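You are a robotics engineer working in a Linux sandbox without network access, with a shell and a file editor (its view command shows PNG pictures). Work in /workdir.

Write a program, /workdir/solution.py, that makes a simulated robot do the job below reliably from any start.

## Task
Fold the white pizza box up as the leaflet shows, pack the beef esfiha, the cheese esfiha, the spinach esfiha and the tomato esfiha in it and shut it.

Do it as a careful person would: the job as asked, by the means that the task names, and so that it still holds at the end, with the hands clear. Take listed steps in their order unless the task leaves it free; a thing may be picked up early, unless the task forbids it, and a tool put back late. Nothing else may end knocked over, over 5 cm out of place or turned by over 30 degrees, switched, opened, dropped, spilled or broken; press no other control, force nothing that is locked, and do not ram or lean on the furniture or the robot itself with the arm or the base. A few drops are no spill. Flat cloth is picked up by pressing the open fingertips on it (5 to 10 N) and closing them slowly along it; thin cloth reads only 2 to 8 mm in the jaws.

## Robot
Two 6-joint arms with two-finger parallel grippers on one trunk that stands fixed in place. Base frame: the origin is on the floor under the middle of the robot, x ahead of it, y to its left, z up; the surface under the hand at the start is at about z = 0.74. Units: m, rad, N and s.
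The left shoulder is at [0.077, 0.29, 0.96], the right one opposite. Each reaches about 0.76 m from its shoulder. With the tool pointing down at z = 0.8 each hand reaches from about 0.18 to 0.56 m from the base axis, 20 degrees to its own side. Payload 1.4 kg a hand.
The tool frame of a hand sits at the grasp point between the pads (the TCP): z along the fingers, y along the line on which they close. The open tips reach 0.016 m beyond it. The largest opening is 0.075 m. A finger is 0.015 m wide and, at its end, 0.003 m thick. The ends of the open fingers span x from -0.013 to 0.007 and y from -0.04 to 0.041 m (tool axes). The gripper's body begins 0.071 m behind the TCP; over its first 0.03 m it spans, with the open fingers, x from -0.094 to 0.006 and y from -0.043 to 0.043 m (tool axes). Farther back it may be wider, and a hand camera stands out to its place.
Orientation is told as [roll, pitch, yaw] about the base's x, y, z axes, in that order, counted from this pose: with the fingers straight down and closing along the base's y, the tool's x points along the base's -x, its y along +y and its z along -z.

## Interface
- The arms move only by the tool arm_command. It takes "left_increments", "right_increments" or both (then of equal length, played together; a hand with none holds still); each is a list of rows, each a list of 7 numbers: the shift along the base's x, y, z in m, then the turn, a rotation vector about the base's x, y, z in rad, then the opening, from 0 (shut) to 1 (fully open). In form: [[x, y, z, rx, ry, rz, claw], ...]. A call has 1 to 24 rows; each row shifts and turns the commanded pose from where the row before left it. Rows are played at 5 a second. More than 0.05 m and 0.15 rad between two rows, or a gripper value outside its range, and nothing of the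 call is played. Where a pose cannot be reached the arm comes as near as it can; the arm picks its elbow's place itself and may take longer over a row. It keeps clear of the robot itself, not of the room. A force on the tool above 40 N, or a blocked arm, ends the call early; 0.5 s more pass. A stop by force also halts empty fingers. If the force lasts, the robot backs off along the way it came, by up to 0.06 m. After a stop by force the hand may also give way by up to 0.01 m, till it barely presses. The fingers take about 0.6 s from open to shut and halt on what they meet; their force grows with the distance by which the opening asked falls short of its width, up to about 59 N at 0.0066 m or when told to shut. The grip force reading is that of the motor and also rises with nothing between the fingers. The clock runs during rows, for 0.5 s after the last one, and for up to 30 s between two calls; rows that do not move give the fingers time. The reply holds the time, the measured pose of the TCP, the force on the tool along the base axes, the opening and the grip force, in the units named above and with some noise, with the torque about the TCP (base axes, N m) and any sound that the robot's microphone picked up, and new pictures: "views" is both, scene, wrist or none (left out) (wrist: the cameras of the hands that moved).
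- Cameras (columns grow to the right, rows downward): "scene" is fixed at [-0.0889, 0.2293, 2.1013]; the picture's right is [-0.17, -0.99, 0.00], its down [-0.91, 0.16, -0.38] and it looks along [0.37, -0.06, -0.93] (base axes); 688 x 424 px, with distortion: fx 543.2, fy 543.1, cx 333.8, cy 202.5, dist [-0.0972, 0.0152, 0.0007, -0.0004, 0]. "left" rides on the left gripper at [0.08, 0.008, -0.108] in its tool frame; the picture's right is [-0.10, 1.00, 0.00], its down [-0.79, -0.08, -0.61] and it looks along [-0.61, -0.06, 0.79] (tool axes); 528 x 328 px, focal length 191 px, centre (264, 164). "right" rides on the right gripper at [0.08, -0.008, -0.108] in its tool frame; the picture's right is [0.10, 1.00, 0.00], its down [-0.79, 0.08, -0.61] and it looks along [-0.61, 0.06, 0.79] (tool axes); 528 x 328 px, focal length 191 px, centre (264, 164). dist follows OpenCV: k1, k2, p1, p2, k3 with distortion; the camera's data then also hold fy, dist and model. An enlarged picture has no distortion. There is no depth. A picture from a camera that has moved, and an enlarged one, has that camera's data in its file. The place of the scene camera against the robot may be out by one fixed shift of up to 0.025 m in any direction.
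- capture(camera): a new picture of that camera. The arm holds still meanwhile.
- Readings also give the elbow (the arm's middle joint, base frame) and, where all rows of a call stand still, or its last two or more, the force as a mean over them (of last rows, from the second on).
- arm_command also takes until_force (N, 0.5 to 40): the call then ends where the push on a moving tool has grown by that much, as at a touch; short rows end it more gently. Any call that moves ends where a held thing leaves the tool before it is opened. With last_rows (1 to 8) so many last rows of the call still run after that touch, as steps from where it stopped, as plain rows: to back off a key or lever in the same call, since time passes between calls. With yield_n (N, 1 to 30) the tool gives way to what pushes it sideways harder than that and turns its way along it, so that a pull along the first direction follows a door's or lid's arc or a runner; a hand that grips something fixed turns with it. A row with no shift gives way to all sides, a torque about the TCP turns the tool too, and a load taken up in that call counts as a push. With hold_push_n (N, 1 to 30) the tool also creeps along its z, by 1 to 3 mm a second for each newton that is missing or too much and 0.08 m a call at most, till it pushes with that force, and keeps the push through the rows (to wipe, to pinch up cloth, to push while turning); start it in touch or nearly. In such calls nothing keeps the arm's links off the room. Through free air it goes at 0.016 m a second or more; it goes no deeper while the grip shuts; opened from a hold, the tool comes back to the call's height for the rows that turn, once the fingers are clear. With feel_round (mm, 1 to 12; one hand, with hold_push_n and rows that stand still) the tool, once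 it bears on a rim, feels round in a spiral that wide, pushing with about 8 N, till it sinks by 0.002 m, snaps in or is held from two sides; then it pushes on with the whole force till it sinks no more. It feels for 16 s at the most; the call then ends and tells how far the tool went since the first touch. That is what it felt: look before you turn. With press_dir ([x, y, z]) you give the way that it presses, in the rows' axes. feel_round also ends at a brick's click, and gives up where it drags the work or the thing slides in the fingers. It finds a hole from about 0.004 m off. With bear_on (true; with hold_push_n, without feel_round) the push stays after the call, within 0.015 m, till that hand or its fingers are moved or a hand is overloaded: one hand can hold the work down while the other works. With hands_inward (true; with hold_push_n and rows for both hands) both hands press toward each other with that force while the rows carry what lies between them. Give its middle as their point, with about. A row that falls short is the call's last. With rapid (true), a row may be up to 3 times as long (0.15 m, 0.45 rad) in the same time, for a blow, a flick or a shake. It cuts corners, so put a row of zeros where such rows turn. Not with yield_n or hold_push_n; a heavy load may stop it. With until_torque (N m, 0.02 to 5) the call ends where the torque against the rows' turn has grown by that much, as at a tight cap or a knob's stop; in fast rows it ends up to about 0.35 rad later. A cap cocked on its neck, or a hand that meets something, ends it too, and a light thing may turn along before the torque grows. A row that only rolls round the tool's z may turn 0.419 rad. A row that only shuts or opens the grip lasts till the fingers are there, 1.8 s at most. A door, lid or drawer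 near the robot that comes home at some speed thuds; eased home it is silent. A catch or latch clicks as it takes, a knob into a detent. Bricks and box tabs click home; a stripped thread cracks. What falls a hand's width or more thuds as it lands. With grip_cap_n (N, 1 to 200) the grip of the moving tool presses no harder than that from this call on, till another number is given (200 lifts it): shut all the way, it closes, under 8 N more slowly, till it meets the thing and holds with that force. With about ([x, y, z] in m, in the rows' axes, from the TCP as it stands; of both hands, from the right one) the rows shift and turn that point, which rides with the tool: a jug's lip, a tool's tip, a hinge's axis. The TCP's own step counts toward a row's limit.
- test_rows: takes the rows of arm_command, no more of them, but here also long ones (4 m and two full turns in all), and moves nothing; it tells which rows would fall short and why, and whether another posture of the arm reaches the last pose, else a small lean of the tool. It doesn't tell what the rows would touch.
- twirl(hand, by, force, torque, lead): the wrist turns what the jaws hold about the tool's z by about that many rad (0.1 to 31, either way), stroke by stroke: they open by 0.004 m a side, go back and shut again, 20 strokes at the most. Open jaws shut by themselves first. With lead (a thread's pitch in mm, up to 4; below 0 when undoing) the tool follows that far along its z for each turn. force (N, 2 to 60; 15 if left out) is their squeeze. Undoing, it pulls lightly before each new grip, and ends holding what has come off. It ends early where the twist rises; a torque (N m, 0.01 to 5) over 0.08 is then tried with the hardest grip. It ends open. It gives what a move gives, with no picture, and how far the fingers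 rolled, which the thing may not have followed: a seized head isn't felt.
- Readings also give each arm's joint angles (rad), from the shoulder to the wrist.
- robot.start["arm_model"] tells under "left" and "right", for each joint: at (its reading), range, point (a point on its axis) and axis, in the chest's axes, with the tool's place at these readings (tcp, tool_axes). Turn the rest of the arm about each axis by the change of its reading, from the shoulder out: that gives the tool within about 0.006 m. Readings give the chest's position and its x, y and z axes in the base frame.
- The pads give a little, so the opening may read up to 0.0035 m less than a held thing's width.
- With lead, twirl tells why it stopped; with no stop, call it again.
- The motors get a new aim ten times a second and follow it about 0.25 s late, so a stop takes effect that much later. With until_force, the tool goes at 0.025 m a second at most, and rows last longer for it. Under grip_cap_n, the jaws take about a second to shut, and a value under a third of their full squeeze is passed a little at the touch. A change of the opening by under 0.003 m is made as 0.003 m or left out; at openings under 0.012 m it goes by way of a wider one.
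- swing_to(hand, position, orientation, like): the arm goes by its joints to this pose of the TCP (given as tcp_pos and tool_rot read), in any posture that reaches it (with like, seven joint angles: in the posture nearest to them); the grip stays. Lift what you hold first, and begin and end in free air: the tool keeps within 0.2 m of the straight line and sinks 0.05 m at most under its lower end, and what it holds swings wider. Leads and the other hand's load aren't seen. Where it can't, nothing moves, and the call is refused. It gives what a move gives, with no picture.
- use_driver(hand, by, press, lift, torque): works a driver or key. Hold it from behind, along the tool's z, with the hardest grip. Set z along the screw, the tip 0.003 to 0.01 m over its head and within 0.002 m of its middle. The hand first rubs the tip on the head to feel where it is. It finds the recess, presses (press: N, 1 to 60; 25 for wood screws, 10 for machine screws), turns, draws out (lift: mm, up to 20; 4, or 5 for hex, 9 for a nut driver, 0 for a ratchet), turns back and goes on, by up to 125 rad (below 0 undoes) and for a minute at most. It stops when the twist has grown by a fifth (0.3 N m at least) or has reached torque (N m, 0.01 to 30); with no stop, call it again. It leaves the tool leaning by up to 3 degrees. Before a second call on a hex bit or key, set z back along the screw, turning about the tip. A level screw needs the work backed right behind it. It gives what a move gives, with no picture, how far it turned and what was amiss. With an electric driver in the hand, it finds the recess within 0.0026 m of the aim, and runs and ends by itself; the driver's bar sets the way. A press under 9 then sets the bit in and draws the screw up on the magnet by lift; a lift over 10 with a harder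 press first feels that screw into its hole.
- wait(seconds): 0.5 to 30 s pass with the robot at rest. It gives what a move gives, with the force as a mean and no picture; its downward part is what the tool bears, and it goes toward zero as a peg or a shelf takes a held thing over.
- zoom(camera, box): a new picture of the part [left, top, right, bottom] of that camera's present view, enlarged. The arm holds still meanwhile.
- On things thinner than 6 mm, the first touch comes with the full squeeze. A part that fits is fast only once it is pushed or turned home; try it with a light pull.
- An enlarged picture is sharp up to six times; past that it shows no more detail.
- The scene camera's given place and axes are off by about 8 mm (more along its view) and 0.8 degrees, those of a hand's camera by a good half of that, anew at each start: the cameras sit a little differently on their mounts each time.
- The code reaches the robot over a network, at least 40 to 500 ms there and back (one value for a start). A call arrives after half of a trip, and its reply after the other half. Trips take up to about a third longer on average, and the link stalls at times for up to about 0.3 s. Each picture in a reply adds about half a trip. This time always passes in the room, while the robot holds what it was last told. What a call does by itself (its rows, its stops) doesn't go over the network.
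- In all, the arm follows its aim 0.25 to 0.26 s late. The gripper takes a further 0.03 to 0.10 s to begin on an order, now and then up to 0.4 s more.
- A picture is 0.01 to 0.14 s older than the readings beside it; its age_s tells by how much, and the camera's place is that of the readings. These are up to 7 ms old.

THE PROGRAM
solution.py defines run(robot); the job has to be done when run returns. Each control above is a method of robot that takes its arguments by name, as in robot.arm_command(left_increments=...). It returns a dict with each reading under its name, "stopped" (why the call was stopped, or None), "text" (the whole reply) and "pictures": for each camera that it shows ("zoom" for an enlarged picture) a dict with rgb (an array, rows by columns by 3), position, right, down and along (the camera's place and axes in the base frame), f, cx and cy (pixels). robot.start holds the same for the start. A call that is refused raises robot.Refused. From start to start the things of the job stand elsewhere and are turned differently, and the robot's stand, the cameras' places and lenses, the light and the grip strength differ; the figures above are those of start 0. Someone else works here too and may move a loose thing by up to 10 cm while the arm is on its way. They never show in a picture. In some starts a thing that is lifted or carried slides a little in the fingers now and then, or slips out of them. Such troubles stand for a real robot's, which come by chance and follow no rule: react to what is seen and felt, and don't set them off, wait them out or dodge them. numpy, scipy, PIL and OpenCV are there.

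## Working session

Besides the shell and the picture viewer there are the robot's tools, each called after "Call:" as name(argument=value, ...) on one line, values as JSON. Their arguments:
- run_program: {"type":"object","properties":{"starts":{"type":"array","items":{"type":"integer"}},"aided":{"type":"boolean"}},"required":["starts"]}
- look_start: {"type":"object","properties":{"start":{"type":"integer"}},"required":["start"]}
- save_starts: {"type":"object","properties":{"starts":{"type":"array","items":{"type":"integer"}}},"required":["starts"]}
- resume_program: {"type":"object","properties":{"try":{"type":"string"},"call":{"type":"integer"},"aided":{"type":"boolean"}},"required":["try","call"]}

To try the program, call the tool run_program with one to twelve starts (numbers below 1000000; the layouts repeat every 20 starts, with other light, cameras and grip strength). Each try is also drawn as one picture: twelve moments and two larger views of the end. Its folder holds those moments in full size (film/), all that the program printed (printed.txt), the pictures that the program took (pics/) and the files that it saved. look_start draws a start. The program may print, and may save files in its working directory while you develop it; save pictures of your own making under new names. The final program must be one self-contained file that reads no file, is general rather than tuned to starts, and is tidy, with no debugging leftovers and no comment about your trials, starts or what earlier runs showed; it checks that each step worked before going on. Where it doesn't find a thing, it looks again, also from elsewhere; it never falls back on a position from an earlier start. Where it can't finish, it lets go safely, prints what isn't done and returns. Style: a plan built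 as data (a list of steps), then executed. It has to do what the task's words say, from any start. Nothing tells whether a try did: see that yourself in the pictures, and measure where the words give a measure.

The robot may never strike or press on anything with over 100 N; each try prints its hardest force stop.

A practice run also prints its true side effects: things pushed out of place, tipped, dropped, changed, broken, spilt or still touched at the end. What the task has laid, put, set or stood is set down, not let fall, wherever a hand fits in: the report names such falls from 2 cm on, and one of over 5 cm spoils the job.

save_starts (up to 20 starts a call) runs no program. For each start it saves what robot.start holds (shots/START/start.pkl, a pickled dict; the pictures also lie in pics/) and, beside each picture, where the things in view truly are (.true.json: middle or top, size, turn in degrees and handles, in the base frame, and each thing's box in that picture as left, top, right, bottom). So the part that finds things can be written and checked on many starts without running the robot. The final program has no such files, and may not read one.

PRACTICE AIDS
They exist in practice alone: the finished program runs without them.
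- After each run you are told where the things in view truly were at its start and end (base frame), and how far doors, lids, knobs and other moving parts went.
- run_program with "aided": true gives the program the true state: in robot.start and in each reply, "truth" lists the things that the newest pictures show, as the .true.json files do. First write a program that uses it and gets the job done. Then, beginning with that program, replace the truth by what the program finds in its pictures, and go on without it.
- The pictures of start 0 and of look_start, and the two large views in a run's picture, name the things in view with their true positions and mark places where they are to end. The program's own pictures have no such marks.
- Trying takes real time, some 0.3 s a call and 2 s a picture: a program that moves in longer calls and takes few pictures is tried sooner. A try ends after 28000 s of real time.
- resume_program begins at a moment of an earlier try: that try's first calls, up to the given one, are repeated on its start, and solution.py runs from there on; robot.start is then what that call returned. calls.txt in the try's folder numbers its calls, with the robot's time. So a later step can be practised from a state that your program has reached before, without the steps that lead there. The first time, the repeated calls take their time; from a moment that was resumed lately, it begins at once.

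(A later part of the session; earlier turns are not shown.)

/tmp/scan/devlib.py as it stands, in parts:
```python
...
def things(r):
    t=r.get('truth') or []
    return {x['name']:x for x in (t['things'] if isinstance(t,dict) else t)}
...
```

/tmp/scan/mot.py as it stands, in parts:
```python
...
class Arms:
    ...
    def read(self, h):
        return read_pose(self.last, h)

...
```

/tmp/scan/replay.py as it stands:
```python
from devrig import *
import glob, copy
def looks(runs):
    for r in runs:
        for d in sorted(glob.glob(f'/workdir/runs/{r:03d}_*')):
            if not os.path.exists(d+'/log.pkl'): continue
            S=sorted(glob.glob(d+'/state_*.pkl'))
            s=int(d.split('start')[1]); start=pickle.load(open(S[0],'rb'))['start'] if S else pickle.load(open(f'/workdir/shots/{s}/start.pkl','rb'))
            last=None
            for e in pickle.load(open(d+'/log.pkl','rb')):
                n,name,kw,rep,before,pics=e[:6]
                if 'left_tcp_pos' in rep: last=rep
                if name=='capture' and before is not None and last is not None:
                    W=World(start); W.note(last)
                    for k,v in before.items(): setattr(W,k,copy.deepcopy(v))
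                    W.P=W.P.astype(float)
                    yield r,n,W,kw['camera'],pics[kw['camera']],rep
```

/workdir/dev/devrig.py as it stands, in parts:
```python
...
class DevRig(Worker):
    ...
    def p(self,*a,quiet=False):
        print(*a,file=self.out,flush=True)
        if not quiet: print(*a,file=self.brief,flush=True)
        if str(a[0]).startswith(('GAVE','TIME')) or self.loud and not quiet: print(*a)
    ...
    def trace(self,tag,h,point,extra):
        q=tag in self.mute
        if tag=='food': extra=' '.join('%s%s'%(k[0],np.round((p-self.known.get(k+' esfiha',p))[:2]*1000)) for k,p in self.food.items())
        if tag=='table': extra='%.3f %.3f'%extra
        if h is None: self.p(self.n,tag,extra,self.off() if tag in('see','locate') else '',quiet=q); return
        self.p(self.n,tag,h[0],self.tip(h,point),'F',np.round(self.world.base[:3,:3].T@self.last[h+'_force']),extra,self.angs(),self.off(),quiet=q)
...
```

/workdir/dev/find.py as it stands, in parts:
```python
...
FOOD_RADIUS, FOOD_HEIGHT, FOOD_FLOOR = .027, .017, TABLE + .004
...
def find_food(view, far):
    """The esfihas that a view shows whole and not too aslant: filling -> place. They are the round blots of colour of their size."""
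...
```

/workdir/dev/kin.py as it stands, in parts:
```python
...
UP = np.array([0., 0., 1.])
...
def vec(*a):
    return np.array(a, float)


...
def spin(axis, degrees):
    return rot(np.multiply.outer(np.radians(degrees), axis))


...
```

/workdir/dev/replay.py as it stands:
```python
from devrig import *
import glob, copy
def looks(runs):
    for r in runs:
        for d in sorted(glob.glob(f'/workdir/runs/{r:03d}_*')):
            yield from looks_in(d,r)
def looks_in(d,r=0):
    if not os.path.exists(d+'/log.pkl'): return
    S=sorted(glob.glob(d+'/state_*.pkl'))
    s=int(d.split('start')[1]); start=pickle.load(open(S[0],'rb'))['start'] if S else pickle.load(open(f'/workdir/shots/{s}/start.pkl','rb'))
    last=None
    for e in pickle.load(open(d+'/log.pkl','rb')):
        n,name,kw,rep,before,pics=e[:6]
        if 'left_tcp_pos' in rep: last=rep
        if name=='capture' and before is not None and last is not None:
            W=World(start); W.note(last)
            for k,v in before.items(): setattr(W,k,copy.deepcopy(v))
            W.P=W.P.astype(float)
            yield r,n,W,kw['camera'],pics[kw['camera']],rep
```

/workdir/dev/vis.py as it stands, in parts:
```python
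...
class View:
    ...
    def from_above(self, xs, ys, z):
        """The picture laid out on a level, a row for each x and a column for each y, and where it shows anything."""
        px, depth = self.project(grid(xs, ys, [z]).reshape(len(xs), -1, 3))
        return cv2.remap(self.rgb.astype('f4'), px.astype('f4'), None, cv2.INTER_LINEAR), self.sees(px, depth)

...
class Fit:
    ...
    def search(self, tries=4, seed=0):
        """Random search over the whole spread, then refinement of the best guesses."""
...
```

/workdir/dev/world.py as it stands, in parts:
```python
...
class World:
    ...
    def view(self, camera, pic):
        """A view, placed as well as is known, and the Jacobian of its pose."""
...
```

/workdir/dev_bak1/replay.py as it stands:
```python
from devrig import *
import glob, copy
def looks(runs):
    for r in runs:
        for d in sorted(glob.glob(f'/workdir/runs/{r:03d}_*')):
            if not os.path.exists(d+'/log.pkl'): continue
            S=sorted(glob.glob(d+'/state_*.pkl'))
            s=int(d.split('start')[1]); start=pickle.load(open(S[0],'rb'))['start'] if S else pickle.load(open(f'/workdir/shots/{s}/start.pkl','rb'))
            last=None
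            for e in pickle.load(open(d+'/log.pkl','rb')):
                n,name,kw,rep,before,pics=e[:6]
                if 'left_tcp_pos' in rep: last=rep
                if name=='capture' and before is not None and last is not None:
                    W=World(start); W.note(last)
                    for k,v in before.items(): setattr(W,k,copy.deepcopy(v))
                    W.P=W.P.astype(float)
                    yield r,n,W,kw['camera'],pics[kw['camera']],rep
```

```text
truly, at the end (base frame, m): white pizza box middle [0.408, 0.099, 0.741], turned 1.0 degrees; beef esfiha middle [0.452, 0.142, 0.751], turned -54.0 degrees; white pizza box inside top [0.408, 0.1, 0.743], turned 1.0 degrees; cheese esfiha middle [0.454, 0.056, 0.751], turned -5.0 degrees; spinach esfiha middle [0.363, 0.145, 0.751], turned 73.0 degrees; tomato esfiha middle [0.667, -0.104, 0.752], turned 125.0 degrees; white pizza box left back ear middle [0.342, 0.191, 0.766], turned to 90.0 degrees (shut 90.0, open 0.0); white pizza box left lid wing middle [0.318, 0.307, 0.829], turned to 92.8 degrees (shut 90.0, open 0.0); white pizza box back wall middle [0.406, 0.217, 0.751], turned to 24.4 degrees (shut 90.0, open 0.0); white pizza box right back ear middle [0.471, 0.193, 0.766], turned to 90.0 degrees (shut 90.0, open 0.0); white pizza box lid middle [0.404, 0.316, 0.811], turned to 8.6 degrees (shut 90.0, open 0.0); white pizza box left side middle [0.316, 0.097, 0.766], turned to 89.6 degrees (shut 90.0, open 0.0); white pizza box right lid wing middle [0.49, 0.31, 0.829], turned to 94.4 degrees (shut 90.0, open 0.0); white pizza box right side middle [0.5, 0.1, 0.766], turned to 88.7 degrees (shut 90.0, open 0.0); white pizza box wall top middle [0.409, 0.005, 0.79], turned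 to 79.1 degrees (shut 90.0, open 0.0); white pizza box lid flap middle [0.403, 0.388, 0.88], turned to 68.9 degrees (shut 90.0, open 0.0)
truly, parts that move: white pizza box left side turns from 90 (shut) to 0 (open) degrees: 0 at the start, 0 to 144.3 on the way, 89.6 at the end; white pizza box left front ear turns from 90 (shut) to 0 (open) degrees: -0 at the start, -22.7 to 163.1 on the way, 89.6 at the end; white pizza box left back ear turns from 90 (shut) to 0 (open) degrees: 0 at the start, -22.7 to 162.9 on the way, 90 at the end; white pizza box front wall turns from 90 (shut) to 0 (open) degrees: -0 at the start, -10 to 90.8 on the way, 89.5 at the end; white pizza box wall top turns from 90 (shut) to 0 (open) degrees: -0 at the start, -0.3 to 97.4 on the way, 79.1 at the end; white pizza box inner wall turns from 90 (shut) to 0 (open) degrees: 0 at the start, 0 to 109.6 on the way, 99.9 at the end; white pizza box back wall turns from 90 (shut) to 0 (open) degrees: -0 at the start, -1 to 34.1 on the way, 24.4 at the end; white pizza box left lid wing turns from 90 (shut) to 0 (open) degrees: 0 at the start, 0 to 166.7 on the way, 92.8 at the end
While trying to roll the front wall over the ears: stopped in row 3 (right hand): the force on the tool passed its limit at 44 N (the readings are from after the stop); the commanded pose is now the measured one.
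While trying to roll the front wall over the ears: the wall does not roll over.
While trying to fold in the near wing: the edge slipped off the finger.
While trying to pack the tomato esfiha: it is not where it was.
While trying to pack the tomato esfiha: it is not where it was.
While trying to pack the tomato esfiha: it is not where it was.
While trying to pack the tomato esfiha: it is not where it was.
While trying to pack the tomato esfiha: it is not where it was.
While trying to pack the tomato esfiha: it is not where it was.
GAVE UP 6 tries to pack the tomato esfiha have failed
TIME 1721 cpu 177 sim 2186 {'arm_command': 1203, 'wait': 174, 'capture': 115, 'zoom': 2}

start 52: the program ran to its end; ended at 1693 s after 759 calls; force stops 0; side effects: none; picture: runs/079_start52/film.png
truly, at the start (base frame, m): white pizza box middle [0.468, 0.239, 0.741], turned 16.0 degrees; beef esfiha middle [0.407, -0.183, 0.752], turned -84.0 degrees; white pizza box inside top [0.467, 0.24, 0.743], turned 16.0 degrees; cheese esfiha middle [0.468, -0.12, 0.752], turned -14.0 degrees; spinach esfiha middle [0.542, -0.169, 0.752], turned 56.0 degrees; tomato esfiha middle [0.604, -0.106, 0.752], turned 126.0 degrees; esfiha tray middle [0.505, -0.145, 0.744], turned -84.0 degrees; white pizza box left side middle [0.356, 0.207, 0.741], turned to 0.0 degrees (shut 90.0, open 0.0); white pizza box left front ear middle [0.39, 0.09, 0.741], turned to -0.0 degrees (shut 90.0, open 0.0); white pizza box left back ear middle [0.324, 0.323, 0.741], turned to 0.0 degrees (shut 90.0, open 0.0); white pizza box front wall middle [0.501, 0.122, 0.741], turned to -0.0 degrees (shut 90.0, open 0.0); white pizza box wall top middle [0.508, 0.096, 0.741], turned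 to -0.0 degrees (shut 90.0, open 0.0); white pizza box back wall middle [0.435, 0.355, 0.741], turned to -0.0 degrees (shut 90.0, open 0.0); white pizza box inner wall middle [0.515, 0.07, 0.741], turned to 0.0 degrees (shut 90.0, open 0.0); white pizza box left lid wing middle [0.301, 0.441, 0.741], turned to 0.0 degrees (shut 90.0, open 0.0); white pizza box right side middle [0.579, 0.27, 0.741], turned to 0.0 degrees (shut 90.0, open 0.0)
truly, at the end (base frame, m): white pizza box middle [0.394, 0.074, 0.741], turned -14.0 degrees; white pizza box inside top [0.394, 0.075, 0.743], turned -14.0 degrees; white pizza box left lid wing middle [0.311, 0.097, 0.767], turned to 93.1 degrees (shut 90.0, open 0.0); white pizza box left side middle [0.305, 0.095, 0.766], turned to 89.4 degrees (shut 90.0, open 0.0); white pizza box lid middle [0.395, 0.079, 0.786], turned to 92.9 degrees (shut 90.0, open 0.0); white pizza box back wall middle [0.417, 0.168, 0.766], turned to 89.2 degrees (shut 90.0, open 0.0); white pizza box right back ear middle [0.479, 0.149, 0.766], turned to 91.1 degrees (shut 90.0, open 0.0); white pizza box wall top middle [0.372, -0.017, 0.79], turned to 79.9 degrees (shut 90.0, open 0.0); white pizza box right lid wing middle [0.478, 0.057, 0.767], turned to 94.2 degrees (shut 90.0, open 0.0); white pizza box inner wall middle [0.373, -0.013, 0.767], turned to 99.1 degrees (shut 90.0, open 0.0); white pizza box front wall middle [0.371, -0.02, 0.766], turned to 89.5 degrees (shut 90.0, open 0.0); white pizza box right side middle [0.483, 0.052, 0.766], turned to 89.5 degrees (shut 90.0, open 0.0); white pizza box right front ear middle [0.433, -0.032, 0.766], turned to 89.6 degrees (shut 90.0, open 0.0); esfiha tray middle [0.505, -0.145, 0.744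], turned -84.0 degrees
truly, parts that move: white pizza box left side turns from 90 (shut) to 0 (open) degrees: 0 at the start, 0 to 146.7 on the way, 89.4 at the end; white pizza box left front ear turns from 90 (shut) to 0 (open) degrees: -0 at the start, -27.9 to 159.8 on the way, 89.6 at the end; white pizza box left back ear turns from 90 (shut) to 0 (open) degrees: 0 at the start, -27.9 to 163.6 on the way, 89.5 at the end; white pizza box front wall turns from 90 (shut) to 0 (open) degrees: -0 at the start, -1.4 to 90.6 on the way, 89.5 at the end; white pizza box wall top turns from 90 (shut) to 0 (open) degrees: -0 at the start, -0.3 to 97.5 on the way, 79.9 at the end; white pizza box back wall turns from 90 (shut) to 0 (open) degrees: -0 at the start, -2.3 to 90.5 on the way, 89.2 at the end; white pizza box inner wall turns from 90 (shut) to 0 (open) degrees: 0 at the start, -0.1 to 108.8 on the way, 99.1 at the end; white pizza box left lid wing turns from 90 (shut) to 0 (open) degrees: 0 at the start, 0 to 165.4 on the way, 93.1 at the end
While trying to fold in the near wing: the edge slipped off the finger.
While trying to pack the beef esfiha: it is not where it was.
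TIME 1338 cpu 140 sim 1693 {'arm_command': 920, 'wait': 140, 'capture': 75, 'zoom': 2}

start 53: the program ran to its end; ended at 1292 s after 612 calls; force stops 0; side effects: none; picture: runs/079_start53/film.png
truly, at the start (base frame, m): white pizza box middle [0.343, 0.181, 0.741], turned 19.0 degrees; beef esfiha middle [0.271, -0.254, 0.752], turned -74.0 degrees; white pizza box inside top [0.343, 0.183, 0.743], turned 19.0 degrees; cheese esfiha middle [0.32, -0.181, 0.752], turned -4.0 degrees; spinach esfiha middle [0.401, -0.215, 0.752], turned 66.0 degrees; tomato esfiha middle [0.451, -0.143, 0.752], turned 136.0 degrees; esfiha tray middle [0.361, -0.198, 0.744], turned -74.0 degrees; white pizza box left front ear middle [0.273, 0.028, 0.741], turned to -0.0 degrees (shut 90.0, open 0.0); white pizza box left side middle [0.234, 0.144, 0.741], turned to 0.0 degrees (shut 90.0, open 0.0); white pizza box front wall middle [0.382, 0.067, 0.741], turned to -0.0 degrees (shut 90.0, open 0.0); white pizza box wall top middle [0.391, 0.041, 0.741], turned to -0.0 degrees (shut 90.0, open 0.0); white pizza box inner wall middle [0.4, 0.016, 0.741], turned to 0.0 degrees (shut 90.0, open 0.0); white pizza box left back ear middle [0.195, 0.258, 0.741], turned to 0.0 degrees (shut 90.0, open 0.0); white pizza box back wall middle [0.304, 0.296, 0.741], turned to -0.0 degrees (shut 90.0, open 0.0); pizza box leaflet middle [0.648, -0.103, 0.873], turned -88.0 degrees; white pizza box right front ear middle [0.492, 0.103, 0.741], turned to -0.0 degrees (shut 90.0, open 0.0)
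truly, at the end (base frame, m): white pizza box middle [0.359, 0.114, 0.741], turned 1.0 degrees; white pizza box inside top [0.359, 0.116, 0.743], turned 1.0 degrees; white pizza box left back ear middle [0.293, 0.206, 0.766], turned to 90.3 degrees (shut 90.0, open 0.0); white pizza box back wall middle [0.358, 0.211, 0.766], turned to 88.4 degrees (shut 90.0, open 0.0); white pizza box left lid wing middle [0.273, 0.116, 0.767], turned to 90.6 degrees (shut 90.0, open 0.0); white pizza box left side middle [0.268, 0.113, 0.766], turned to 89.5 degrees (shut 90.0, open 0.0); white pizza box lid middle [0.359, 0.12, 0.786], turned to 93.6 degrees (shut 90.0, open 0.0); white pizza box right back ear middle [0.422, 0.208, 0.766], turned to 90.3 degrees (shut 90.0, open 0.0); white pizza box wall top middle [0.361, 0.021, 0.79], turned to 80.0 degrees (shut 90.0, open 0.0); esfiha tray middle [0.361, -0.198, 0.744], turned -74.0 degrees; white pizza box right side middle [0.451, 0.116, 0.766], turned to 89.5 degrees (shut 90.0, open 0.0); white pizza box lid flap middle [0.361, 0.029, 0.763], turned to 86.3 degrees (shut 90.0, open 0.0); white pizza box inner wall middle [0.361, 0.024, 0.767], turned to 99.0 degrees (shut 90.0, open 0.0); white pizza box front wall middle [0.361, 0.017, 0.766], turned to 89.5 degrees (shut 90.0, open 0.0)
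truly, parts that move: white pizza box left front ear turns from 90 (shut) to 0 (open) degrees: -0 at the start, -27.9 to 163.2 on the way, 89.6 at the end; white pizza box left side turns from 90 (shut) to 0 (open) degrees: 0 at the start, 0 to 146.5 on the way, 89.5 at the end; white pizza box front wall turns from 90 (shut) to 0 (open) degrees: -0 at the start, -0.1 to 90.6 on the way, 89.5 at the end; white pizza box wall top turns from 90 (shut) to 0 (open) degrees: -0 at the start, -0 to 97.4 on the way, 80 at the end; white pizza box inner wall turns from 90 (shut) to 0 (open) degrees: 0 at the start, 0 to 109.8 on the way, 99 at the end; white pizza box left back ear turns from 90 (shut) to 0 (open) degrees: 0 at the start, -27.9 to 163 on the way, 90.3 at the end; white pizza box back wall turns from 90 (shut) to 0 (open) degrees: -0 at the start, -0.3 to 90.5 on the way, 88.4 at the end; white pizza box right front ear turns from 90 (shut) to 0 (open) degrees: -0 at the start, -13 to 157.7 on the way, 89.6 at the end
TIME 1073 cpu 109 sim 1291 {'arm_command': 747, 'wait': 99, 'capture': 52, 'zoom': 2}

start 39: the program ran to its end; ended at 1225 s after 616 calls; force stops 0; side effects: none; picture: runs/079_start39/film.png
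truly, at the start (base frame, m): white pizza box middle [0.479, 0.188, 0.741], turned -5.0 degrees; beef esfiha middle [0.362, -0.235, 0.752], turned -87.0 degrees; white pizza box inside top [0.479, 0.19, 0.743], turned -5.0 degrees; cheese esfiha middle [0.427, -0.175, 0.752], turned -17.0 degrees; spinach esfiha middle [0.497, -0.228, 0.752], turned 53.0 degrees; tomato esfiha middle [0.563, -0.169, 0.752], turned 123.0 degrees; white pizza box left front ear middle [0.352, 0.077, 0.741], turned to -0.0 degrees (shut 90.0, open 0.0); esfiha tray middle [0.462, -0.202, 0.744], turned -87.0 degrees; white pizza box left side middle [0.364, 0.199, 0.741], turned to 0.0 degrees (shut 90.0, open 0.0); white pizza box wall top middle [0.465, 0.041, 0.741], turned to -0.0 degrees (shut 90.0, open 0.0); white pizza box front wall middle [0.467, 0.068, 0.741], turned to -0.0 degrees (shut 90.0, open 0.0); white pizza box inner wall middle [0.462, 0.014, 0.741], turned to 0.0 degrees (shut 90.0, open 0.0); white pizza box left back ear middle [0.375, 0.319, 0.741], turned to 0.0 degrees (shut 90.0, open 0.0); white pizza box right front ear middle [0.582, 0.055, 0.741], turned to -0.0 degrees (shut 90.0, open 0.0); white pizza box back wall middle [0.49, 0.309, 0.741], turned to -0.0 degrees (shut 90.0, open 0.0); white pizza box right side middle [0.594, 0.177, 0.741], turned to 0.0 degrees (shut 90.0, open 0.0)
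truly, at the end (base frame, m): white pizza box middle [0.38, 0.052, 0.741], turned -7.0 degrees; white pizza box left lid wing middle [0.295, 0.067, 0.767], turned to 90.3 degrees (shut 90.0, open 0.0); white pizza box back wall middle [0.392, 0.149, 0.766], turned to 87.7 degrees (shut 90.0, open 0.0); white pizza box left side middle [0.289, 0.063, 0.766], turned to 89.6 degrees (shut 90.0, open 0.0); white pizza box lid middle [0.381, 0.059, 0.786], turned to 94.3 degrees (shut 90.0, open 0.0); white pizza box right back ear middle [0.456, 0.137, 0.766], turned to 89.7 degrees (shut 90.0, open 0.0); white pizza box wall top middle [0.369, -0.041, 0.79], turned to 80.4 degrees (shut 90.0, open 0.0); white pizza box right lid wing middle [0.466, 0.046, 0.767], turned to 94.5 degrees (shut 90.0, open 0.0); white pizza box lid flap middle [0.37, -0.032, 0.763], turned to 85.5 degrees (shut 90.0, open 0.0); white pizza box inner wall middle [0.37, -0.037, 0.767], turned to 98.6 degrees (shut 90.0, open 0.0); white pizza box right side middle [0.471, 0.041, 0.766], turned to 89.6 degrees (shut 90.0, open 0.0); white pizza box front wall middle [0.369, -0.044, 0.766], turned to 89.5 degrees (shut 90.0, open 0.0); esfiha tray middle [0.462, -0.202, 0.744], turned -87.0 degrees
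truly, parts that move: white pizza box left front ear turns from 90 (shut) to 0 (open) degrees: -0 at the start, -33.6 to 157.2 on the way, 89.6 at the end; white pizza box left side turns from 90 (shut) to 0 (open) degrees: 0 at the start, 0 to 148.1 on the way, 89.6 at the end; white pizza box wall top turns from 90 (shut) to 0 (open) degrees: -0 at the start, -0.3 to 97.4 on the way, 80.4 at the end; white pizza box front wall turns from 90 (shut) to 0 (open) degrees: -0 at the start, -0.1 to 90.6 on the way, 89.5 at the end; white pizza box inner wall turns from 90 (shut) to 0 (open) degrees: 0 at the start, 0 to 111.3 on the way, 98.6 at the end; white pizza box left back ear turns from 90 (shut) to 0 (open) degrees: 0 at the start, -33.5 to 162.9 on the way, 89.4 at the end; white pizza box right front ear turns from 90 (shut) to 0 (open) degrees: -0 at the start, -36.8 to 143.3 on the way, 89.6 at the end; white pizza box back wall turns from 90 (shut) to 0 (open) degrees: -0 at the start, -1.8 to 90.5 on the way, 87.7 at the end
TIME 1035 cpu 111 sim 1224 {'arm_command': 707, 'wait': 107, 'capture': 49, 'zoom': 2}

start 21: the program ran to its end; ended at 1193 s after 639 calls; force stops 0; side effects: none; picture: runs/079_start21/film.png
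truly, at the start (base frame, m): white pizza box middle [0.283, 0.127, 0.741], turned 0.0 degrees; beef esfiha middle [0.278, -0.182, 0.752], turned -150.0 degrees; white pizza box inside top [0.283, 0.129, 0.743], turned 0.0 degrees; cheese esfiha middle [0.36, -0.213, 0.752], turned -80.0 degrees; spinach esfiha middle [0.345, -0.3, 0.752], turned -10.0 degrees; tomato esfiha middle [0.427, -0.331, 0.752], turned 60.0 degrees; white pizza box front wall middle [0.283, 0.007, 0.741], turned to -0.0 degrees (shut 90.0, open 0.0); white pizza box wall top middle [0.282, -0.021, 0.741], turned to -0.0 degrees (shut 90.0, open 0.0); white pizza box inner wall middle [0.282, -0.048, 0.741], turned to 0.0 degrees (shut 90.0, open 0.0); white pizza box left front ear middle [0.167, 0.005, 0.741], turned to -0.0 degrees (shut 90.0, open 0.0); white pizza box right front ear middle [0.398, 0.004, 0.741], turned to -0.0 degrees (shut 90.0, open 0.0); esfiha tray middle [0.352, -0.257, 0.744], turned -150.0 degrees; white pizza box left side middle [0.167, 0.128, 0.741], turned to 0.0 degrees (shut 90.0, open 0.0); white pizza box right side middle [0.399, 0.127, 0.741], turned to 0.0 degrees (shut 90.0, open 0.0); white pizza box back wall middle [0.284, 0.248, 0.741], turned to -0.0 degrees (shut 90.0, open 0.0); white pizza box left back ear middle [0.168, 0.248, 0.741], turned to 0.0 degrees (shut 90.0, open 0.0)
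truly, at the end (base frame, m): white pizza box middle [0.378, 0.041, 0.741], turned 5.0 degrees; white pizza box left back ear middle [0.306, 0.127, 0.766], turned to 91.1 degrees (shut 90.0, open 0.0); white pizza box back wall middle [0.37, 0.137, 0.766], turned to 89.1 degrees (shut 90.0, open 0.0); white pizza box left lid wing middle [0.291, 0.036, 0.767], turned to 89.5 degrees (shut 90.0, open 0.0); white pizza box left side middle [0.287, 0.033, 0.766], turned to 89.5 degrees (shut 90.0, open 0.0); white pizza box lid middle [0.378, 0.046, 0.786], turned to 92.9 degrees (shut 90.0, open 0.0); esfiha tray middle [0.352, -0.257, 0.744], turned -150.0 degrees; white pizza box wall top middle [0.386, -0.052, 0.79], turned to 80.4 degrees (shut 90.0, open 0.0); white pizza box right side middle [0.469, 0.049, 0.766], turned to 89.5 degrees (shut 90.0, open 0.0); white pizza box inner wall middle [0.386, -0.049, 0.767], turned to 98.6 degrees (shut 90.0, open 0.0); white pizza box front wall middle [0.386, -0.056, 0.766], turned to 89.5 degrees (shut 90.0, open 0.0)
truly, parts that move: white pizza box front wall turns from 90 (shut) to 0 (open) degrees: -0 at the start, -0.6 to 90.7 on the way, 89.5 at the end; white pizza box wall top turns from 90 (shut) to 0 (open) degrees: -0 at the start, -0.3 to 97.5 on the way, 80.4 at the end; white pizza box inner wall turns from 90 (shut) to 0 (open) degrees: 0 at the start, 0 to 109.2 on the way, 98.6 at the end; white pizza box left front ear turns from 90 (shut) to 0 (open) degrees: -0 at the start, -26.4 to 157.4 on the way, 89.6 at the end; white pizza box right front ear turns from 90 (shut) to 0 (open) degrees: -0 at the start, -27.9 to 143.3 on the way, 89.6 at the end; white pizza box left side turns from 90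 (shut) to 0 (open) degrees: 0 at the start, 0 to 145.6 on the way, 89.5 at the end; white pizza box right side turns from 90 (shut) to 0 (open) degrees: 0 at the start, 0 to 146.7 on the way, 89.5 at the end; white pizza box back wall turns from 90 (shut) to 0 (open) degrees: -0 at the start, -1.9 to 90.5 on the way, 89.1 at the end
TIME 1047 cpu 138 sim 1192 {'arm_command': 703, 'wait': 100, 'capture': 42, 'zoom': 1}

start 31: the program ran to its end; ended at 1380 s after 626 calls; force stops 0; side effects: none; picture: runs/079_start31/film.png
truly, at the start (base frame, m): white pizza box middle [0.484, 0.151, 0.741], turned -15.0 degrees; beef esfiha middle [0.411, -0.235, 0.752], turned -76.0 degrees; white pizza box inside top [0.484, 0.153, 0.743], turned -15.0 degrees; cheese esfiha middle [0.464, -0.165, 0.752], turned -6.0 degrees; spinach esfiha middle [0.544, -0.203, 0.752], turned 64.0 degrees; tomato esfiha middle [0.596, -0.133, 0.752], turned 134.0 degrees; white pizza box left front ear middle [0.341, 0.062, 0.741], turned to -0.0 degrees (shut 90.0, open 0.0); white pizza box left side middle [0.372, 0.18, 0.741], turned to 0.0 degrees (shut 90.0, open 0.0); esfiha tray middle [0.504, -0.184, 0.744], turned -76.0 degrees; white pizza box front wall middle [0.454, 0.034, 0.741], turned to -0.0 degrees (shut 90.0, open 0.0); white pizza box wall top middle [0.447, 0.008, 0.741], turned to -0.0 degrees (shut 90.0, open 0.0); white pizza box left back ear middle [0.403, 0.296, 0.741], turned to 0.0 degrees (shut 90.0, open 0.0); white pizza box inner wall middle [0.44, -0.019, 0.741], turned to 0.0 degrees (shut 90.0, open 0.0); white pizza box back wall middle [0.514, 0.268, 0.741], turned to -0.0 degrees (shut 90.0, open 0.0); white pizza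 box right front ear middle [0.565, 0.003, 0.741], turned to -0.0 degrees (shut 90.0, open 0.0); white pizza box right side middle [0.596, 0.122, 0.741], turned to 0.0 degrees (shut 90.0, open 0.0)
truly, at the end (base frame, m): white pizza box middle [0.365, 0.089, 0.741], turned -2.0 degrees; white pizza box inside top [0.365, 0.091, 0.743], turned -2.0 degrees; white pizza box left back ear middle [0.304, 0.185, 0.766], turned to 90.7 degrees (shut 90.0, open 0.0); white pizza box back wall middle [0.369, 0.186, 0.766], turned to 89.0 degrees (shut 90.0, open 0.0); white pizza box left lid wing middle [0.279, 0.096, 0.767], turned to 92.3 degrees (shut 90.0, open 0.0); white pizza box left side middle [0.274, 0.093, 0.766], turned to 89.5 degrees (shut 90.0, open 0.0); white pizza box lid middle [0.365, 0.095, 0.786], turned to 93.0 degrees (shut 90.0, open 0.0); white pizza box right back ear middle [0.434, 0.179, 0.766], turned to 90.8 degrees (shut 90.0, open 0.0); white pizza box right lid wing middle [0.451, 0.089, 0.767], turned to 94.4 degrees (shut 90.0, open 0.0); white pizza box wall top middle [0.362, -0.004, 0.79], turned to 79.6 degrees (shut 90.0, open 0.0); white pizza box right side middle [0.457, 0.086, 0.766], turned to 89.5 degrees (shut 90.0, open 0.0); white pizza box inner wall middle [0.362, 0.0, 0.767], turned to 99.4 degrees (shut 90.0, open 0.0); white pizza box front wall middle [0.361, -0.007, 0.766], turned to 89.5 degrees (shut 90.0, open 0.0); esfiha tray middle [0.504, -0.184, 0.744], turned -76.0 degrees
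truly, parts that move: white pizza box left front ear turns from 90 (shut) to 0 (open) degrees: -0 at the start, -30 to 157.1 on the way, 89.6 at the end; white pizza box left side turns from 90 (shut) to 0 (open) degrees: 0 at the start, 0 to 147.2 on the way, 89.5 at the end; white pizza box front wall turns from 90 (shut) to 0 (open) degrees: -0 at the start, -0.1 to 90.6 on the way, 89.5 at the end; white pizza box wall top turns from 90 (shut) to 0 (open) degrees: -0 at the start, -0.4 to 97.2 on the way, 79.6 at the end; white pizza box left back ear turns from 90 (shut) to 0 (open) degrees: 0 at the start, -29.9 to 163.4 on the way, 90.7 at the end; white pizza box inner wall turns from 90 (shut) to 0 (open) degrees: 0 at the start, 0 to 109.4 on the way, 99.4 at the end; white pizza box back wall turns from 90 (shut) to 0 (open) degrees: -0 at the start, -0.3 to 90.5 on the way, 89 at the end; white pizza box right front ear turns from 90 (shut) to 0 (open) degrees: -0 at the start, -27.2 to 150.8 on the way, 89.6 at the end
TIME 1138 cpu 113 sim 1379 {'arm_command': 783, 'wait': 117, 'capture': 58, 'zoom': 2}

start 28: the program ran to its end; ended at 1499 s after 728 calls; force stops 0; side effects: none; picture: runs/079_start28/film.png
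truly, at the start (base frame, m): white pizza box middle [0.457, 0.051, 0.741], turned 19.0 degrees; beef esfiha middle [0.513, -0.221, 0.752], turned 120.0 degrees; white pizza box inside top [0.457, 0.052, 0.743], turned 19.0 degrees; cheese esfiha middle [0.483, -0.304, 0.752], turned -170.0 degrees; spinach esfiha middle [0.396, -0.29, 0.752], turned -100.0 degrees; tomato esfiha middle [0.365, -0.372, 0.752], turned -30.0 degrees; white pizza box left side middle [0.348, 0.012, 0.741], turned to 0.0 degrees (shut 90.0, open 0.0); white pizza box left back ear middle [0.309, 0.126, 0.741], turned to 0.0 degrees (shut 90.0, open 0.0); white pizza box left front ear middle [0.389, -0.103, 0.741], turned to -0.0 degrees (shut 90.0, open 0.0); esfiha tray middle [0.439, -0.297, 0.744], turned 120.0 degrees; white pizza box back wall middle [0.418, 0.165, 0.741], turned to -0.0 degrees (shut 90.0, open 0.0); white pizza box front wall middle [0.497, -0.063, 0.741], turned to -0.0 degrees (shut 90.0, open 0.0); white pizza box left lid wing middle [0.278, 0.242, 0.741], turned to 0.0 degrees (shut 90.0, open 0.0); white pizza box wall top middle [0.506, -0.089, 0.741], turned to -0.0 degrees (shut 90.0, open 0.0); white pizza box inner wall middle [0.515, -0.115, 0.741], turned to 0.0 degrees (shut 90.0, open 0.0); white pizza box lid middle [0.379, 0.274, 0.741], turned to 0.0 degrees (shut 90.0, open 0.0)
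truly, at the end (base frame, m): white pizza box middle [0.372, 0.092, 0.741], turned -1.0 degrees; white pizza box inside top [0.372, 0.093, 0.743], turned -1.0 degrees; white pizza box left back ear middle [0.309, 0.186, 0.766], turned to 89.5 degrees (shut 90.0, open 0.0); white pizza box back wall middle [0.373, 0.189, 0.766], turned to 88.0 degrees (shut 90.0, open 0.0); white pizza box left lid wing middle [0.285, 0.097, 0.767], turned to 88.6 degrees (shut 90.0, open 0.0); white pizza box lid middle [0.372, 0.098, 0.786], turned to 94.0 degrees (shut 90.0, open 0.0); white pizza box left side middle [0.281, 0.093, 0.766], turned to 89.5 degrees (shut 90.0, open 0.0); esfiha tray middle [0.439, -0.297, 0.744], turned 120.0 degrees; white pizza box wall top middle [0.371, -0.002, 0.79], turned to 80.3 degrees (shut 90.0, open 0.0); white pizza box right side middle [0.464, 0.091, 0.766], turned to 89.5 degrees (shut 90.0, open 0.0); white pizza box lid flap middle [0.371, 0.006, 0.763], turned to 85.8 degrees (shut 90.0, open 0.0); white pizza box inner wall middle [0.371, 0.002, 0.767], turned to 98.8 degrees (shut 90.0, open 0.0); white pizza box front wall middle [0.371, -0.005, 0.766], turned to 89.5 degrees (shut 90.0, open 0.0); white pizza box right front ear middle [0.434, -0.003, 0.766], turned to 89.6 degrees (shut 90.0, open 0.0)
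truly, parts that move: white pizza box left side turns from 90 (shut) to 0 (open) degrees: 0 at the start, 0 to 145.3 on the way, 89.5 at the end; white pizza box left back ear turns from 90 (shut) to 0 (open) degrees: 0 at the start, -25.4 to 163.5 on the way, 89.5 at the end; white pizza box left front ear turns from 90 (shut) to 0 (open) degrees: -0 at the start, -25.5 to 150.2 on the way, 89.6 at the end; white pizza box back wall turns from 90 (shut) to 0 (open) degrees: -0 at the start, -0.2 to 90.5 on the way, 88 at the end; white pizza box front wall turns from 90 (shut) to 0 (open) degrees: -0 at the start, -0.7 to 90.6 on the way, 89.5 at the end; white pizza box left lid wing turns from 90 (shut) to 0 (open) degrees: 0 at the start, 0 to 159.2 on the way, 88.6 at the end; white pizza box wall top turns from 90 (shut) to 0 (open) degrees: -0 at the start, -0.3 to 97.4 on the way, 80.3 at the end; white pizza box inner wall turns from 90 (shut) to 0 (open) degrees: 0 at the start, 0 to 108.5 on the way, 98.8 at the end
While trying to fold in the far wing: the edge slipped off the finger.
While trying to fold in the far wing: the edge slipped off the finger.
While trying to fold in the far wing: the edge slipped off the finger.
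TIME 1223 cpu 137 sim 1498 {'arm_command': 839, 'wait': 117, 'capture': 59, 'zoom': 2}
```

```bash
cd /workdir/runs; grep -A14 'pack the tomato' 079_start50/trace.txt | cut -c1-120 | head -16; grep -A14 'pack the beef' 079_start45/trace.txt | cut -c1-120 | head -16; grep -h shift 079_start*/trace.txt | awk '{gsub(/[\[\]]/," "); printf "(%.0f,%.0f) ",$3,$4}' | cut -c1-1500; echo; grep -A34 'pack the beef' 079_start47/trace.txt | cut -c1-130 | head -30
```

```text
== pack the tomato esfiha 0.4 @873 1362s
878 plan (array([ 40.,   0., -70.]), 1.74) 
881 shift [-3.6  0.1  0. ] 
888 plan (array([ 40.,   0., -70.]), 1.88) 
891 shift [-4.1 -3.9  0. ] 
898 plan (array([ 40.,   0., -70.]), 1.8) 
901 shift [-3.7 -2.8  0. ] 
908 plan (array([ 40.,   0., -70.]), 1.87) 
911 shift [-3.7 -3.7  0. ] 
918 plan (array([ 40.,   0., -70.]), 1.87) 
921 shift [-3.3 -4.3  0. ] 
928 BACK OFF it is not where it was
936 locate (0.77, 94) [13.5 -3.2 -1.1]
936 box [420.  94.   0.] [13.  -3.6 -1.2] 
== pack the tomato esfiha 0.4 @936 1420s
941 plan (array([ 40.,   0., -70.]), 2.04) 
== pack the beef esfiha 0.5 @510 916s
514 plan (array([ 32.,   0., -10.]), 0.65) 
517 shift [-4.1 -3.   0. ] 
524 plan (array([ 32.,   0., -10.]), 0.65) 
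527 shift [-4.  -4.6  0. ] 
534 plan (array([ 32.,   0., -10.]), 0.65) 
537 shift [-4.1 -4.5  0. ] 
544 plan (array([ 32.,   0., -10.]), 0.65) 
547 shift [-3.7 -5.   0. ] 
554 plan (array([ 32.,   0., -10.]), 0.65) 
557 shift [-3.4 -4.7  0. ] 
564 BACK OFF it is not where it was
572 locate (0.69, 72) [-7.8 12.   2. ]
572 box [402.  95.  -8.] [-4.9 11.   1.8] top=80(-8)
== pack the beef esfiha 0.5 @572 985s
576 plan (array([ 32., -20., -10.]), 0.82) 
(-1,2) (-1,2) (-0,2) (0,1) (-0,-0) (-0,0) (-1,1) (0,1) (-4,-0) (-1,2) (-0,2) (-0,1) (1,-2) (-0,0) (1,-2) (-0,-0) (-3,-4) (-0,0) (0,-0) (-0,-0) (0,-2) (-1,1) (-0,-0) (-1,-0) (-3,-3) (0,1) (-1,2) (-0,0) (-1,-1) (-1,1) (-3,0) (-1,0) (1,-1) (-1,0) (-0,1) (-0,0) (1,-4) (-0,-0) (1,-2) (0,0) (-5,-1) (-1,-0) (-2,0) (-0,0) (-0,-0) (-1,0) (-2,0) (-1,1) (-4,-3) (-4,-5) (-4,-4) (-4,-5) (-3,-5) (-3,-2) (-3,-6) (-3,-3) (-3,-4) (-3,-4) (-5,-3) (-4,-5) (-3,-4) (-4,-5) (-3,-3) (-3,-3) (0,-0) (-4,-3) (-1,-0) (-2,-3) (-1,-1) (-0,-2) (-1,-0) (-6,-3) (-1,0) (-2,-0) (-1,-1) (-1,1) (-1,-0) (-4,-0) (-2,1) (1,-2) (-0,-0) (-3,-3) (2,-1) (-0,1) (0,1) (-1,-2) (-1,0) (0,2) (-1,0) (-8,-2) (-7,-3) (-7,-4) (-7,-4) (-2,0) (-5,0) (-2,2) (-1,-1) (-2,0) (-4,0) (-4,-4) (-4,-3) (-4,-4) (-3,-4) (-3,-1) (-4,-3) (-4,-3) (-3,-4) (-3,-4) (-4,-0) (-4,-4) (-4,-3) (-2,-4) (-3,-3) (-4,0) (-4,-4) (-3,-3) (-4,-3) (-3,-3) (-4,-1) (-3,-2) (-3,-5) (-3,-3) (-3,-2) (-4,0) (-4,-2) (-3,-3) (-2,-4) (-2,-3) (-1,-2) (0,-4) (0,-3) (0,-3) (0,-4) (2,-2) (-0,-1) (-1,1) (-0,0) (-1,2) (-0,2) (0,1) (-1,1) (-1,2) (0,1) (0,1) (-0,-0) (-2,-0) (-1,-0) (-1,0) (-0,0) 

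== pack the beef esfiha 0.1 @489 920s
493 plan (array([ 24.,   0., -30.]), 0.23) 
496 shift [-5.9 -2.9  0. ] 
499 shift [-1.   0.2  0. ] 
504 felt r [ 191.7 -198.9    3.8] F [-3. -1.  8.] [12.   7.2 -1.1] flap=67 lid=10 [-5.9  5.6  1.1]
506 gripped r [ 199.8 -192.9    8.4] F [ 0. -0.  1.] (50.8, 6.0)  [-6.   5.5  1. ]
507 carry r [ 199.2 -193.6   10.3] F [-0.  1. -1.] (50.8, 5.3)  [-6.   5.5  1. ]
MOVED 508 beef esfiha [-2. -1. 61.]
508 carry r [ 198.3 -195.    72.5] F [ 0.  0. -2.] (50.8, 5.2)  [-6.   5.5  1. ]
STOP 509 stopped in row 9 (right hand): the held thing left the tool; the commanded pose is now the
MOVED 509 beef esfiha [-31. 109. -67.]
509 BACK OFF stopped in row 9 (right hand): the held thing left the tool; the commanded pose 
517 locate (0.79, 87) [-6.   5.6  1. ]
517 box [339. 111. -13.] [-8.4  5.7  0.9] top=80(-9)
== pack the beef esfiha 0.1 @517 954s
521 plan (array([ 24.,  70., -30.]), 0.73) 
524 shift [-1.9 -0.1  0. ] 
527 shift [-1.  -0.9  0. ] 
533 felt r [ 144.7 -105.1    2.3] F [-0.  0. 10.] [16.   8.5 -3.3]  [-8.4  5.6  1. ]
535 gripped r [141.8 -95.4   8. ] F [1. 1. 2.] (51.1, 5.8)  [-8.5  5.5  1. ]
536 carry r [142.  -96.4  10.5] F [ 5.  5. -2.] (51.1, 5.8)  [-8.5  5.5  1. ]
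MOVED 537 beef esfiha [ 0.  0. 62.]
537 carry r [142.  -95.8  71.9] F [-4. -5. -0.] (51.1, 5.9)  [-8.5  5.5  1. ]
MOVED 538 beef esfiha [-65. 166.   1.]
538 carry r [41.9 44.8 72.9] F [-3. -9.  0.] (51.1, 5.8) back=27 wingF=93 [-8.4  5.5  0.9]
MOVED 539 beef esfiha [  2.   2. -62.]
539 carry r [42.7 46.1 10.1] F [ 0. -0.  5.] (51.1, 5.7)  [-8.4  5.5  0.9]
539 carry r [42.7 46.1 10.1] F [ 0. -0.  5.] (51.1, 5.7)  [-8.4  5.5  0.9]
545 locate (0.8, 88) [-8.5  5.6  0.9]
545 box [339. 111. -13.] [-8.5  5.5  0.9] top=80(-10)
```

```bash
cd /workdir/dev; cat > t70.py <<'E'
from replay import *
P=[]
for d in sorted(glob.glob('/workdir/runs/079_*')):
    L=open(d+'/trace.txt').read().split('\n'); want={}; name=None
    for i,l in enumerate(L):
        if l.startswith('== pack'): name=l.split()[3]
        m=re.match(r'(\d+) shift',l)
        if m and ' plan ' in L[i-1]: want[int(m[1])]=name,float(re.search(r'array\(\[ *([-\d.]+)',L[i-1])[1])
    V={}
    for r,n,W,cam,pic,rep in looks_in(d):
        if n in want or n-3 in want: V[n]=W.view(cam,pic),rep
    for n,(name,tilt) in list(want.items()):
        if n+3 in V:
            at=find_food(V[n][0],.8).get(name)
            c=[things(V[k][1]).get(name+' esfiha',{}).get('centre') for k in(n,n+3)]
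            if at is not None: P.append((d[-2:],n,name,tilt,at,V[n][0],V[n+3][0],c))
pickle.dump(P,open('/tmp/pairs.pkl','wb')); print(len(P))
E
python3 t70.py; cat > t71.py <<'E'
from devrig import *
P=pickle.load(open('/tmp/pairs.pkl','rb'))
def like(a,b,at,off=0,z=.8,half=.024,reach=.008):
    A,B=(v.from_above(p[0]+np.arange(-r,r+1e-4,.002),p[1]+np.arange(-r,r+1e-4,.002),FOOD_FLOOR+FOOD_HEIGHT*z)[0] for v,r,p in((a,half,at),(b,half+reach,at+off)))
    return cv2.matchTemplate(B,A,cv2.TM_CCOEFF_NORMED).max()
for z,half in((.8,.024),(.8,.03),(1,.024),(.6,.03)):
  R={}
  for d,n,name,tilt,at,a,b,c in P:
    if c[0] and c[1] and np.linalg.norm(vec(*c[0])-c[1])>.005: print('moved',d,n,round(like(a,b,at,0,z,half),2)); continue
    R.setdefault(tilt,[]).append((like(a,b,at,0,z,half),max(like(a,b,at,spin(UP,k)@vec(.028,0,0),z,half) for k in range(0,360,45))))
  print(z,half,' | '.join('%d: n%d same %.2f other %.2f'%(t,len(r),np.min(r,0)[0],np.max(r,0)[1]) for t,r in sorted(R.items())))
E
python3 t71.py
```

```text
101
0.8 0.024 0: n21 same 0.59 other 0.56 | 8: n3 same 0.84 other 0.35 | 16: n3 same 0.89 other 0.40 | 24: n25 same 0.76 other 0.60 | 32: n19 same 0.75 other 0.60 | 40: n30 same 0.66 other 0.48
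0.8 0.03 0: n21 same 0.75 other 0.55 | 8: n3 same 0.85 other 0.43 | 16: n3 same 0.90 other 0.42 | 24: n25 same 0.73 other 0.65 | 32: n19 same 0.71 other 0.66 | 40: n30 same 0.58 other 0.54
1 0.024 0: n21 same 0.65 other 0.56 | 8: n3 same 0.85 other 0.35 | 16: n3 same 0.87 other 0.36 | 24: n25 same 0.72 other 0.56 | 32: n19 same 0.63 other 0.57 | 40: n30 same 0.60 other 0.44
0.6 0.03 0: n21 same 0.74 other 0.55 | 8: n3 same 0.89 other 0.44 | 16: n3 same 0.92 other 0.45 | 24: n25 same 0.79 other 0.67 | 32: n19 same 0.78 other 0.67 | 40: n30 same 0.66 other 0.58
```

```bash
cd /workdir/dev; cat > t71.py <<'E'
from devrig import *
P=pickle.load(open('/tmp/pairs.pkl','rb'))
def like(a,b,at,off,z,half,m,reach=.05):
    A,B=(v.from_above(p[0]+np.arange(-r,r+1e-4,.002),p[1]+np.arange(-r,r+1e-4,.002),FOOD_FLOOR+FOOD_HEIGHT*z)[0] for v,r,p in((a,half,at),(b,half+reach,at+off)))
    M=cv2.matchTemplate(B,A,m)*(1 if m==cv2.TM_CCOEFF_NORMED else -1)
    return np.linalg.norm(np.array(np.unravel_index(M.argmax(),M.shape))*2-50)
for m in (cv2.TM_CCOEFF_NORMED,cv2.TM_SQDIFF_NORMED):
 for z,half in((.8,.024),(.6,.03)):
  R={}
  for d,n,name,tilt,at,a,b,c in P:
    R.setdefault(tilt,[]).append((like(a,b,at,0,z,half,m),min(like(a,b,at,spin(UP,k)@vec(.028,0,0),z,half,m) for k in range(0,360,45))))
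  print(z,half,' | '.join('%d: same %.0f other %.0f'%(t,np.max(r,0)[0],np.min(r,0)[1]) for t,r in sorted(R.items())))
E
python3 t71.py
```

```text
0.8 0.024 0: same 2 other 26 | 8: same 3 other 25 | 16: same 0 other 28 | 24: same 3 other 25 | 32: same 3 other 25 | 40: same 4 other 24
0.6 0.03 0: same 2 other 26 | 8: same 2 other 25 | 16: same 0 other 28 | 24: same 3 other 25 | 32: same 3 other 25 | 40: same 3 other 25
0.8 0.024 0: same 50 other 21 | 8: same 3 other 25 | 16: same 0 other 27 | 24: same 3 other 25 | 32: same 3 other 25 | 40: same 4 other 24
0.6 0.03 0: same 2 other 26 | 8: same 3 other 25 | 16: same 0 other 28 | 24: same 3 other 25 | 32: same 3 other 25 | 40: same 3 other 25
```

```bash
cd /workdir/dev; cat >> find.py <<'E'


def food_shift(before, after, at):
    """How far the esfiha that one view shows at this place lies off it in another view, however aslant."""
    then, now = (view.from_above(at[0] + steps, at[1] + steps, FOOD_FLOOR + FOOD_HEIGHT * .6)[0]
                 for view, steps in ((before, np.arange(-15, 16) * .002), (after, np.arange(-40, 41) * .002)))
    match = cv2.matchTemplate(now, then, cv2.TM_CCOEFF_NORMED)
    return vec(*np.unravel_index(match.argmax(), match.shape), 25) * .002 - .05
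E
cat > t72.py <<'E'
from replay import *
R={}
for d in sorted(glob.glob('/workdir/runs/079_*')):
    L=open(d+'/trace.txt').read().split('\n'); want={}; name=None
    for i,l in enumerate(L):
        if l.startswith('== pack'): name=l.split()[3]
        m=re.match(r'(\d+) shift',l)
        if m and ' plan ' in L[i-1]: want[int(m[1])]=name,float(re.search(r'array\(\[ *([-\d.]+)',L[i-1])[1]),int(L[i-1].split()[0])
    V={}
    for r,n,W,cam,pic,rep in looks_in(d):
        if n in want or n-3 in want or n in [w[2] for w in want.values()]: V[n]=W.view(cam,pic)
    for n,(name,tilt,n0) in want.items():
        if n0 in V and n+3 in V:
            a,b=(find_food(V[k],.8).get(name) for k in(n0,n))
            if a is not None and b is not None: R.setdefault(tilt,[]).append(np.r_[(b-a)[:2],food_shift(V[n0],V[n],a)[:2],food_shift(V[n0],V[n+3],a)[:2]]*1000)
for t,r in sorted(R.items()): print(t,len(r),np.mean(r,0),np.abs(r).max(0))
E
python3 t72.py
```

```text
0.0 21 [-0.1 -0.   0.4 -1.   0.1 -0.8] [1.8 4.3 2.  6.  4.  6. ]
8.0 3 [-0.5 -0.5  0.7 -2.   0.  -2. ] [1.8 1.7 2.  4.  2.  4. ]
16.0 3 [-1.9 -1.8  1.3 -4.   1.3 -4. ] [2.5 2.6 2.  6.  2.  6. ]
24.0 25 [-1.8 -1.2  2.   0.6  1.9  1.3] [ 5.8  3.8 32.  50.  30.  50. ]
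32.0 19 [-4.3 -3.8 -1.1 -4.4  4.6  4.3] [ 7.9  5.6  4.   6.  22.  40. ]
40.0 30 [-3.3 -2.6 -0.1 -3.8 -0.5 -3.6] [4.3 4.8 2.  6.  2.  6. ]
```

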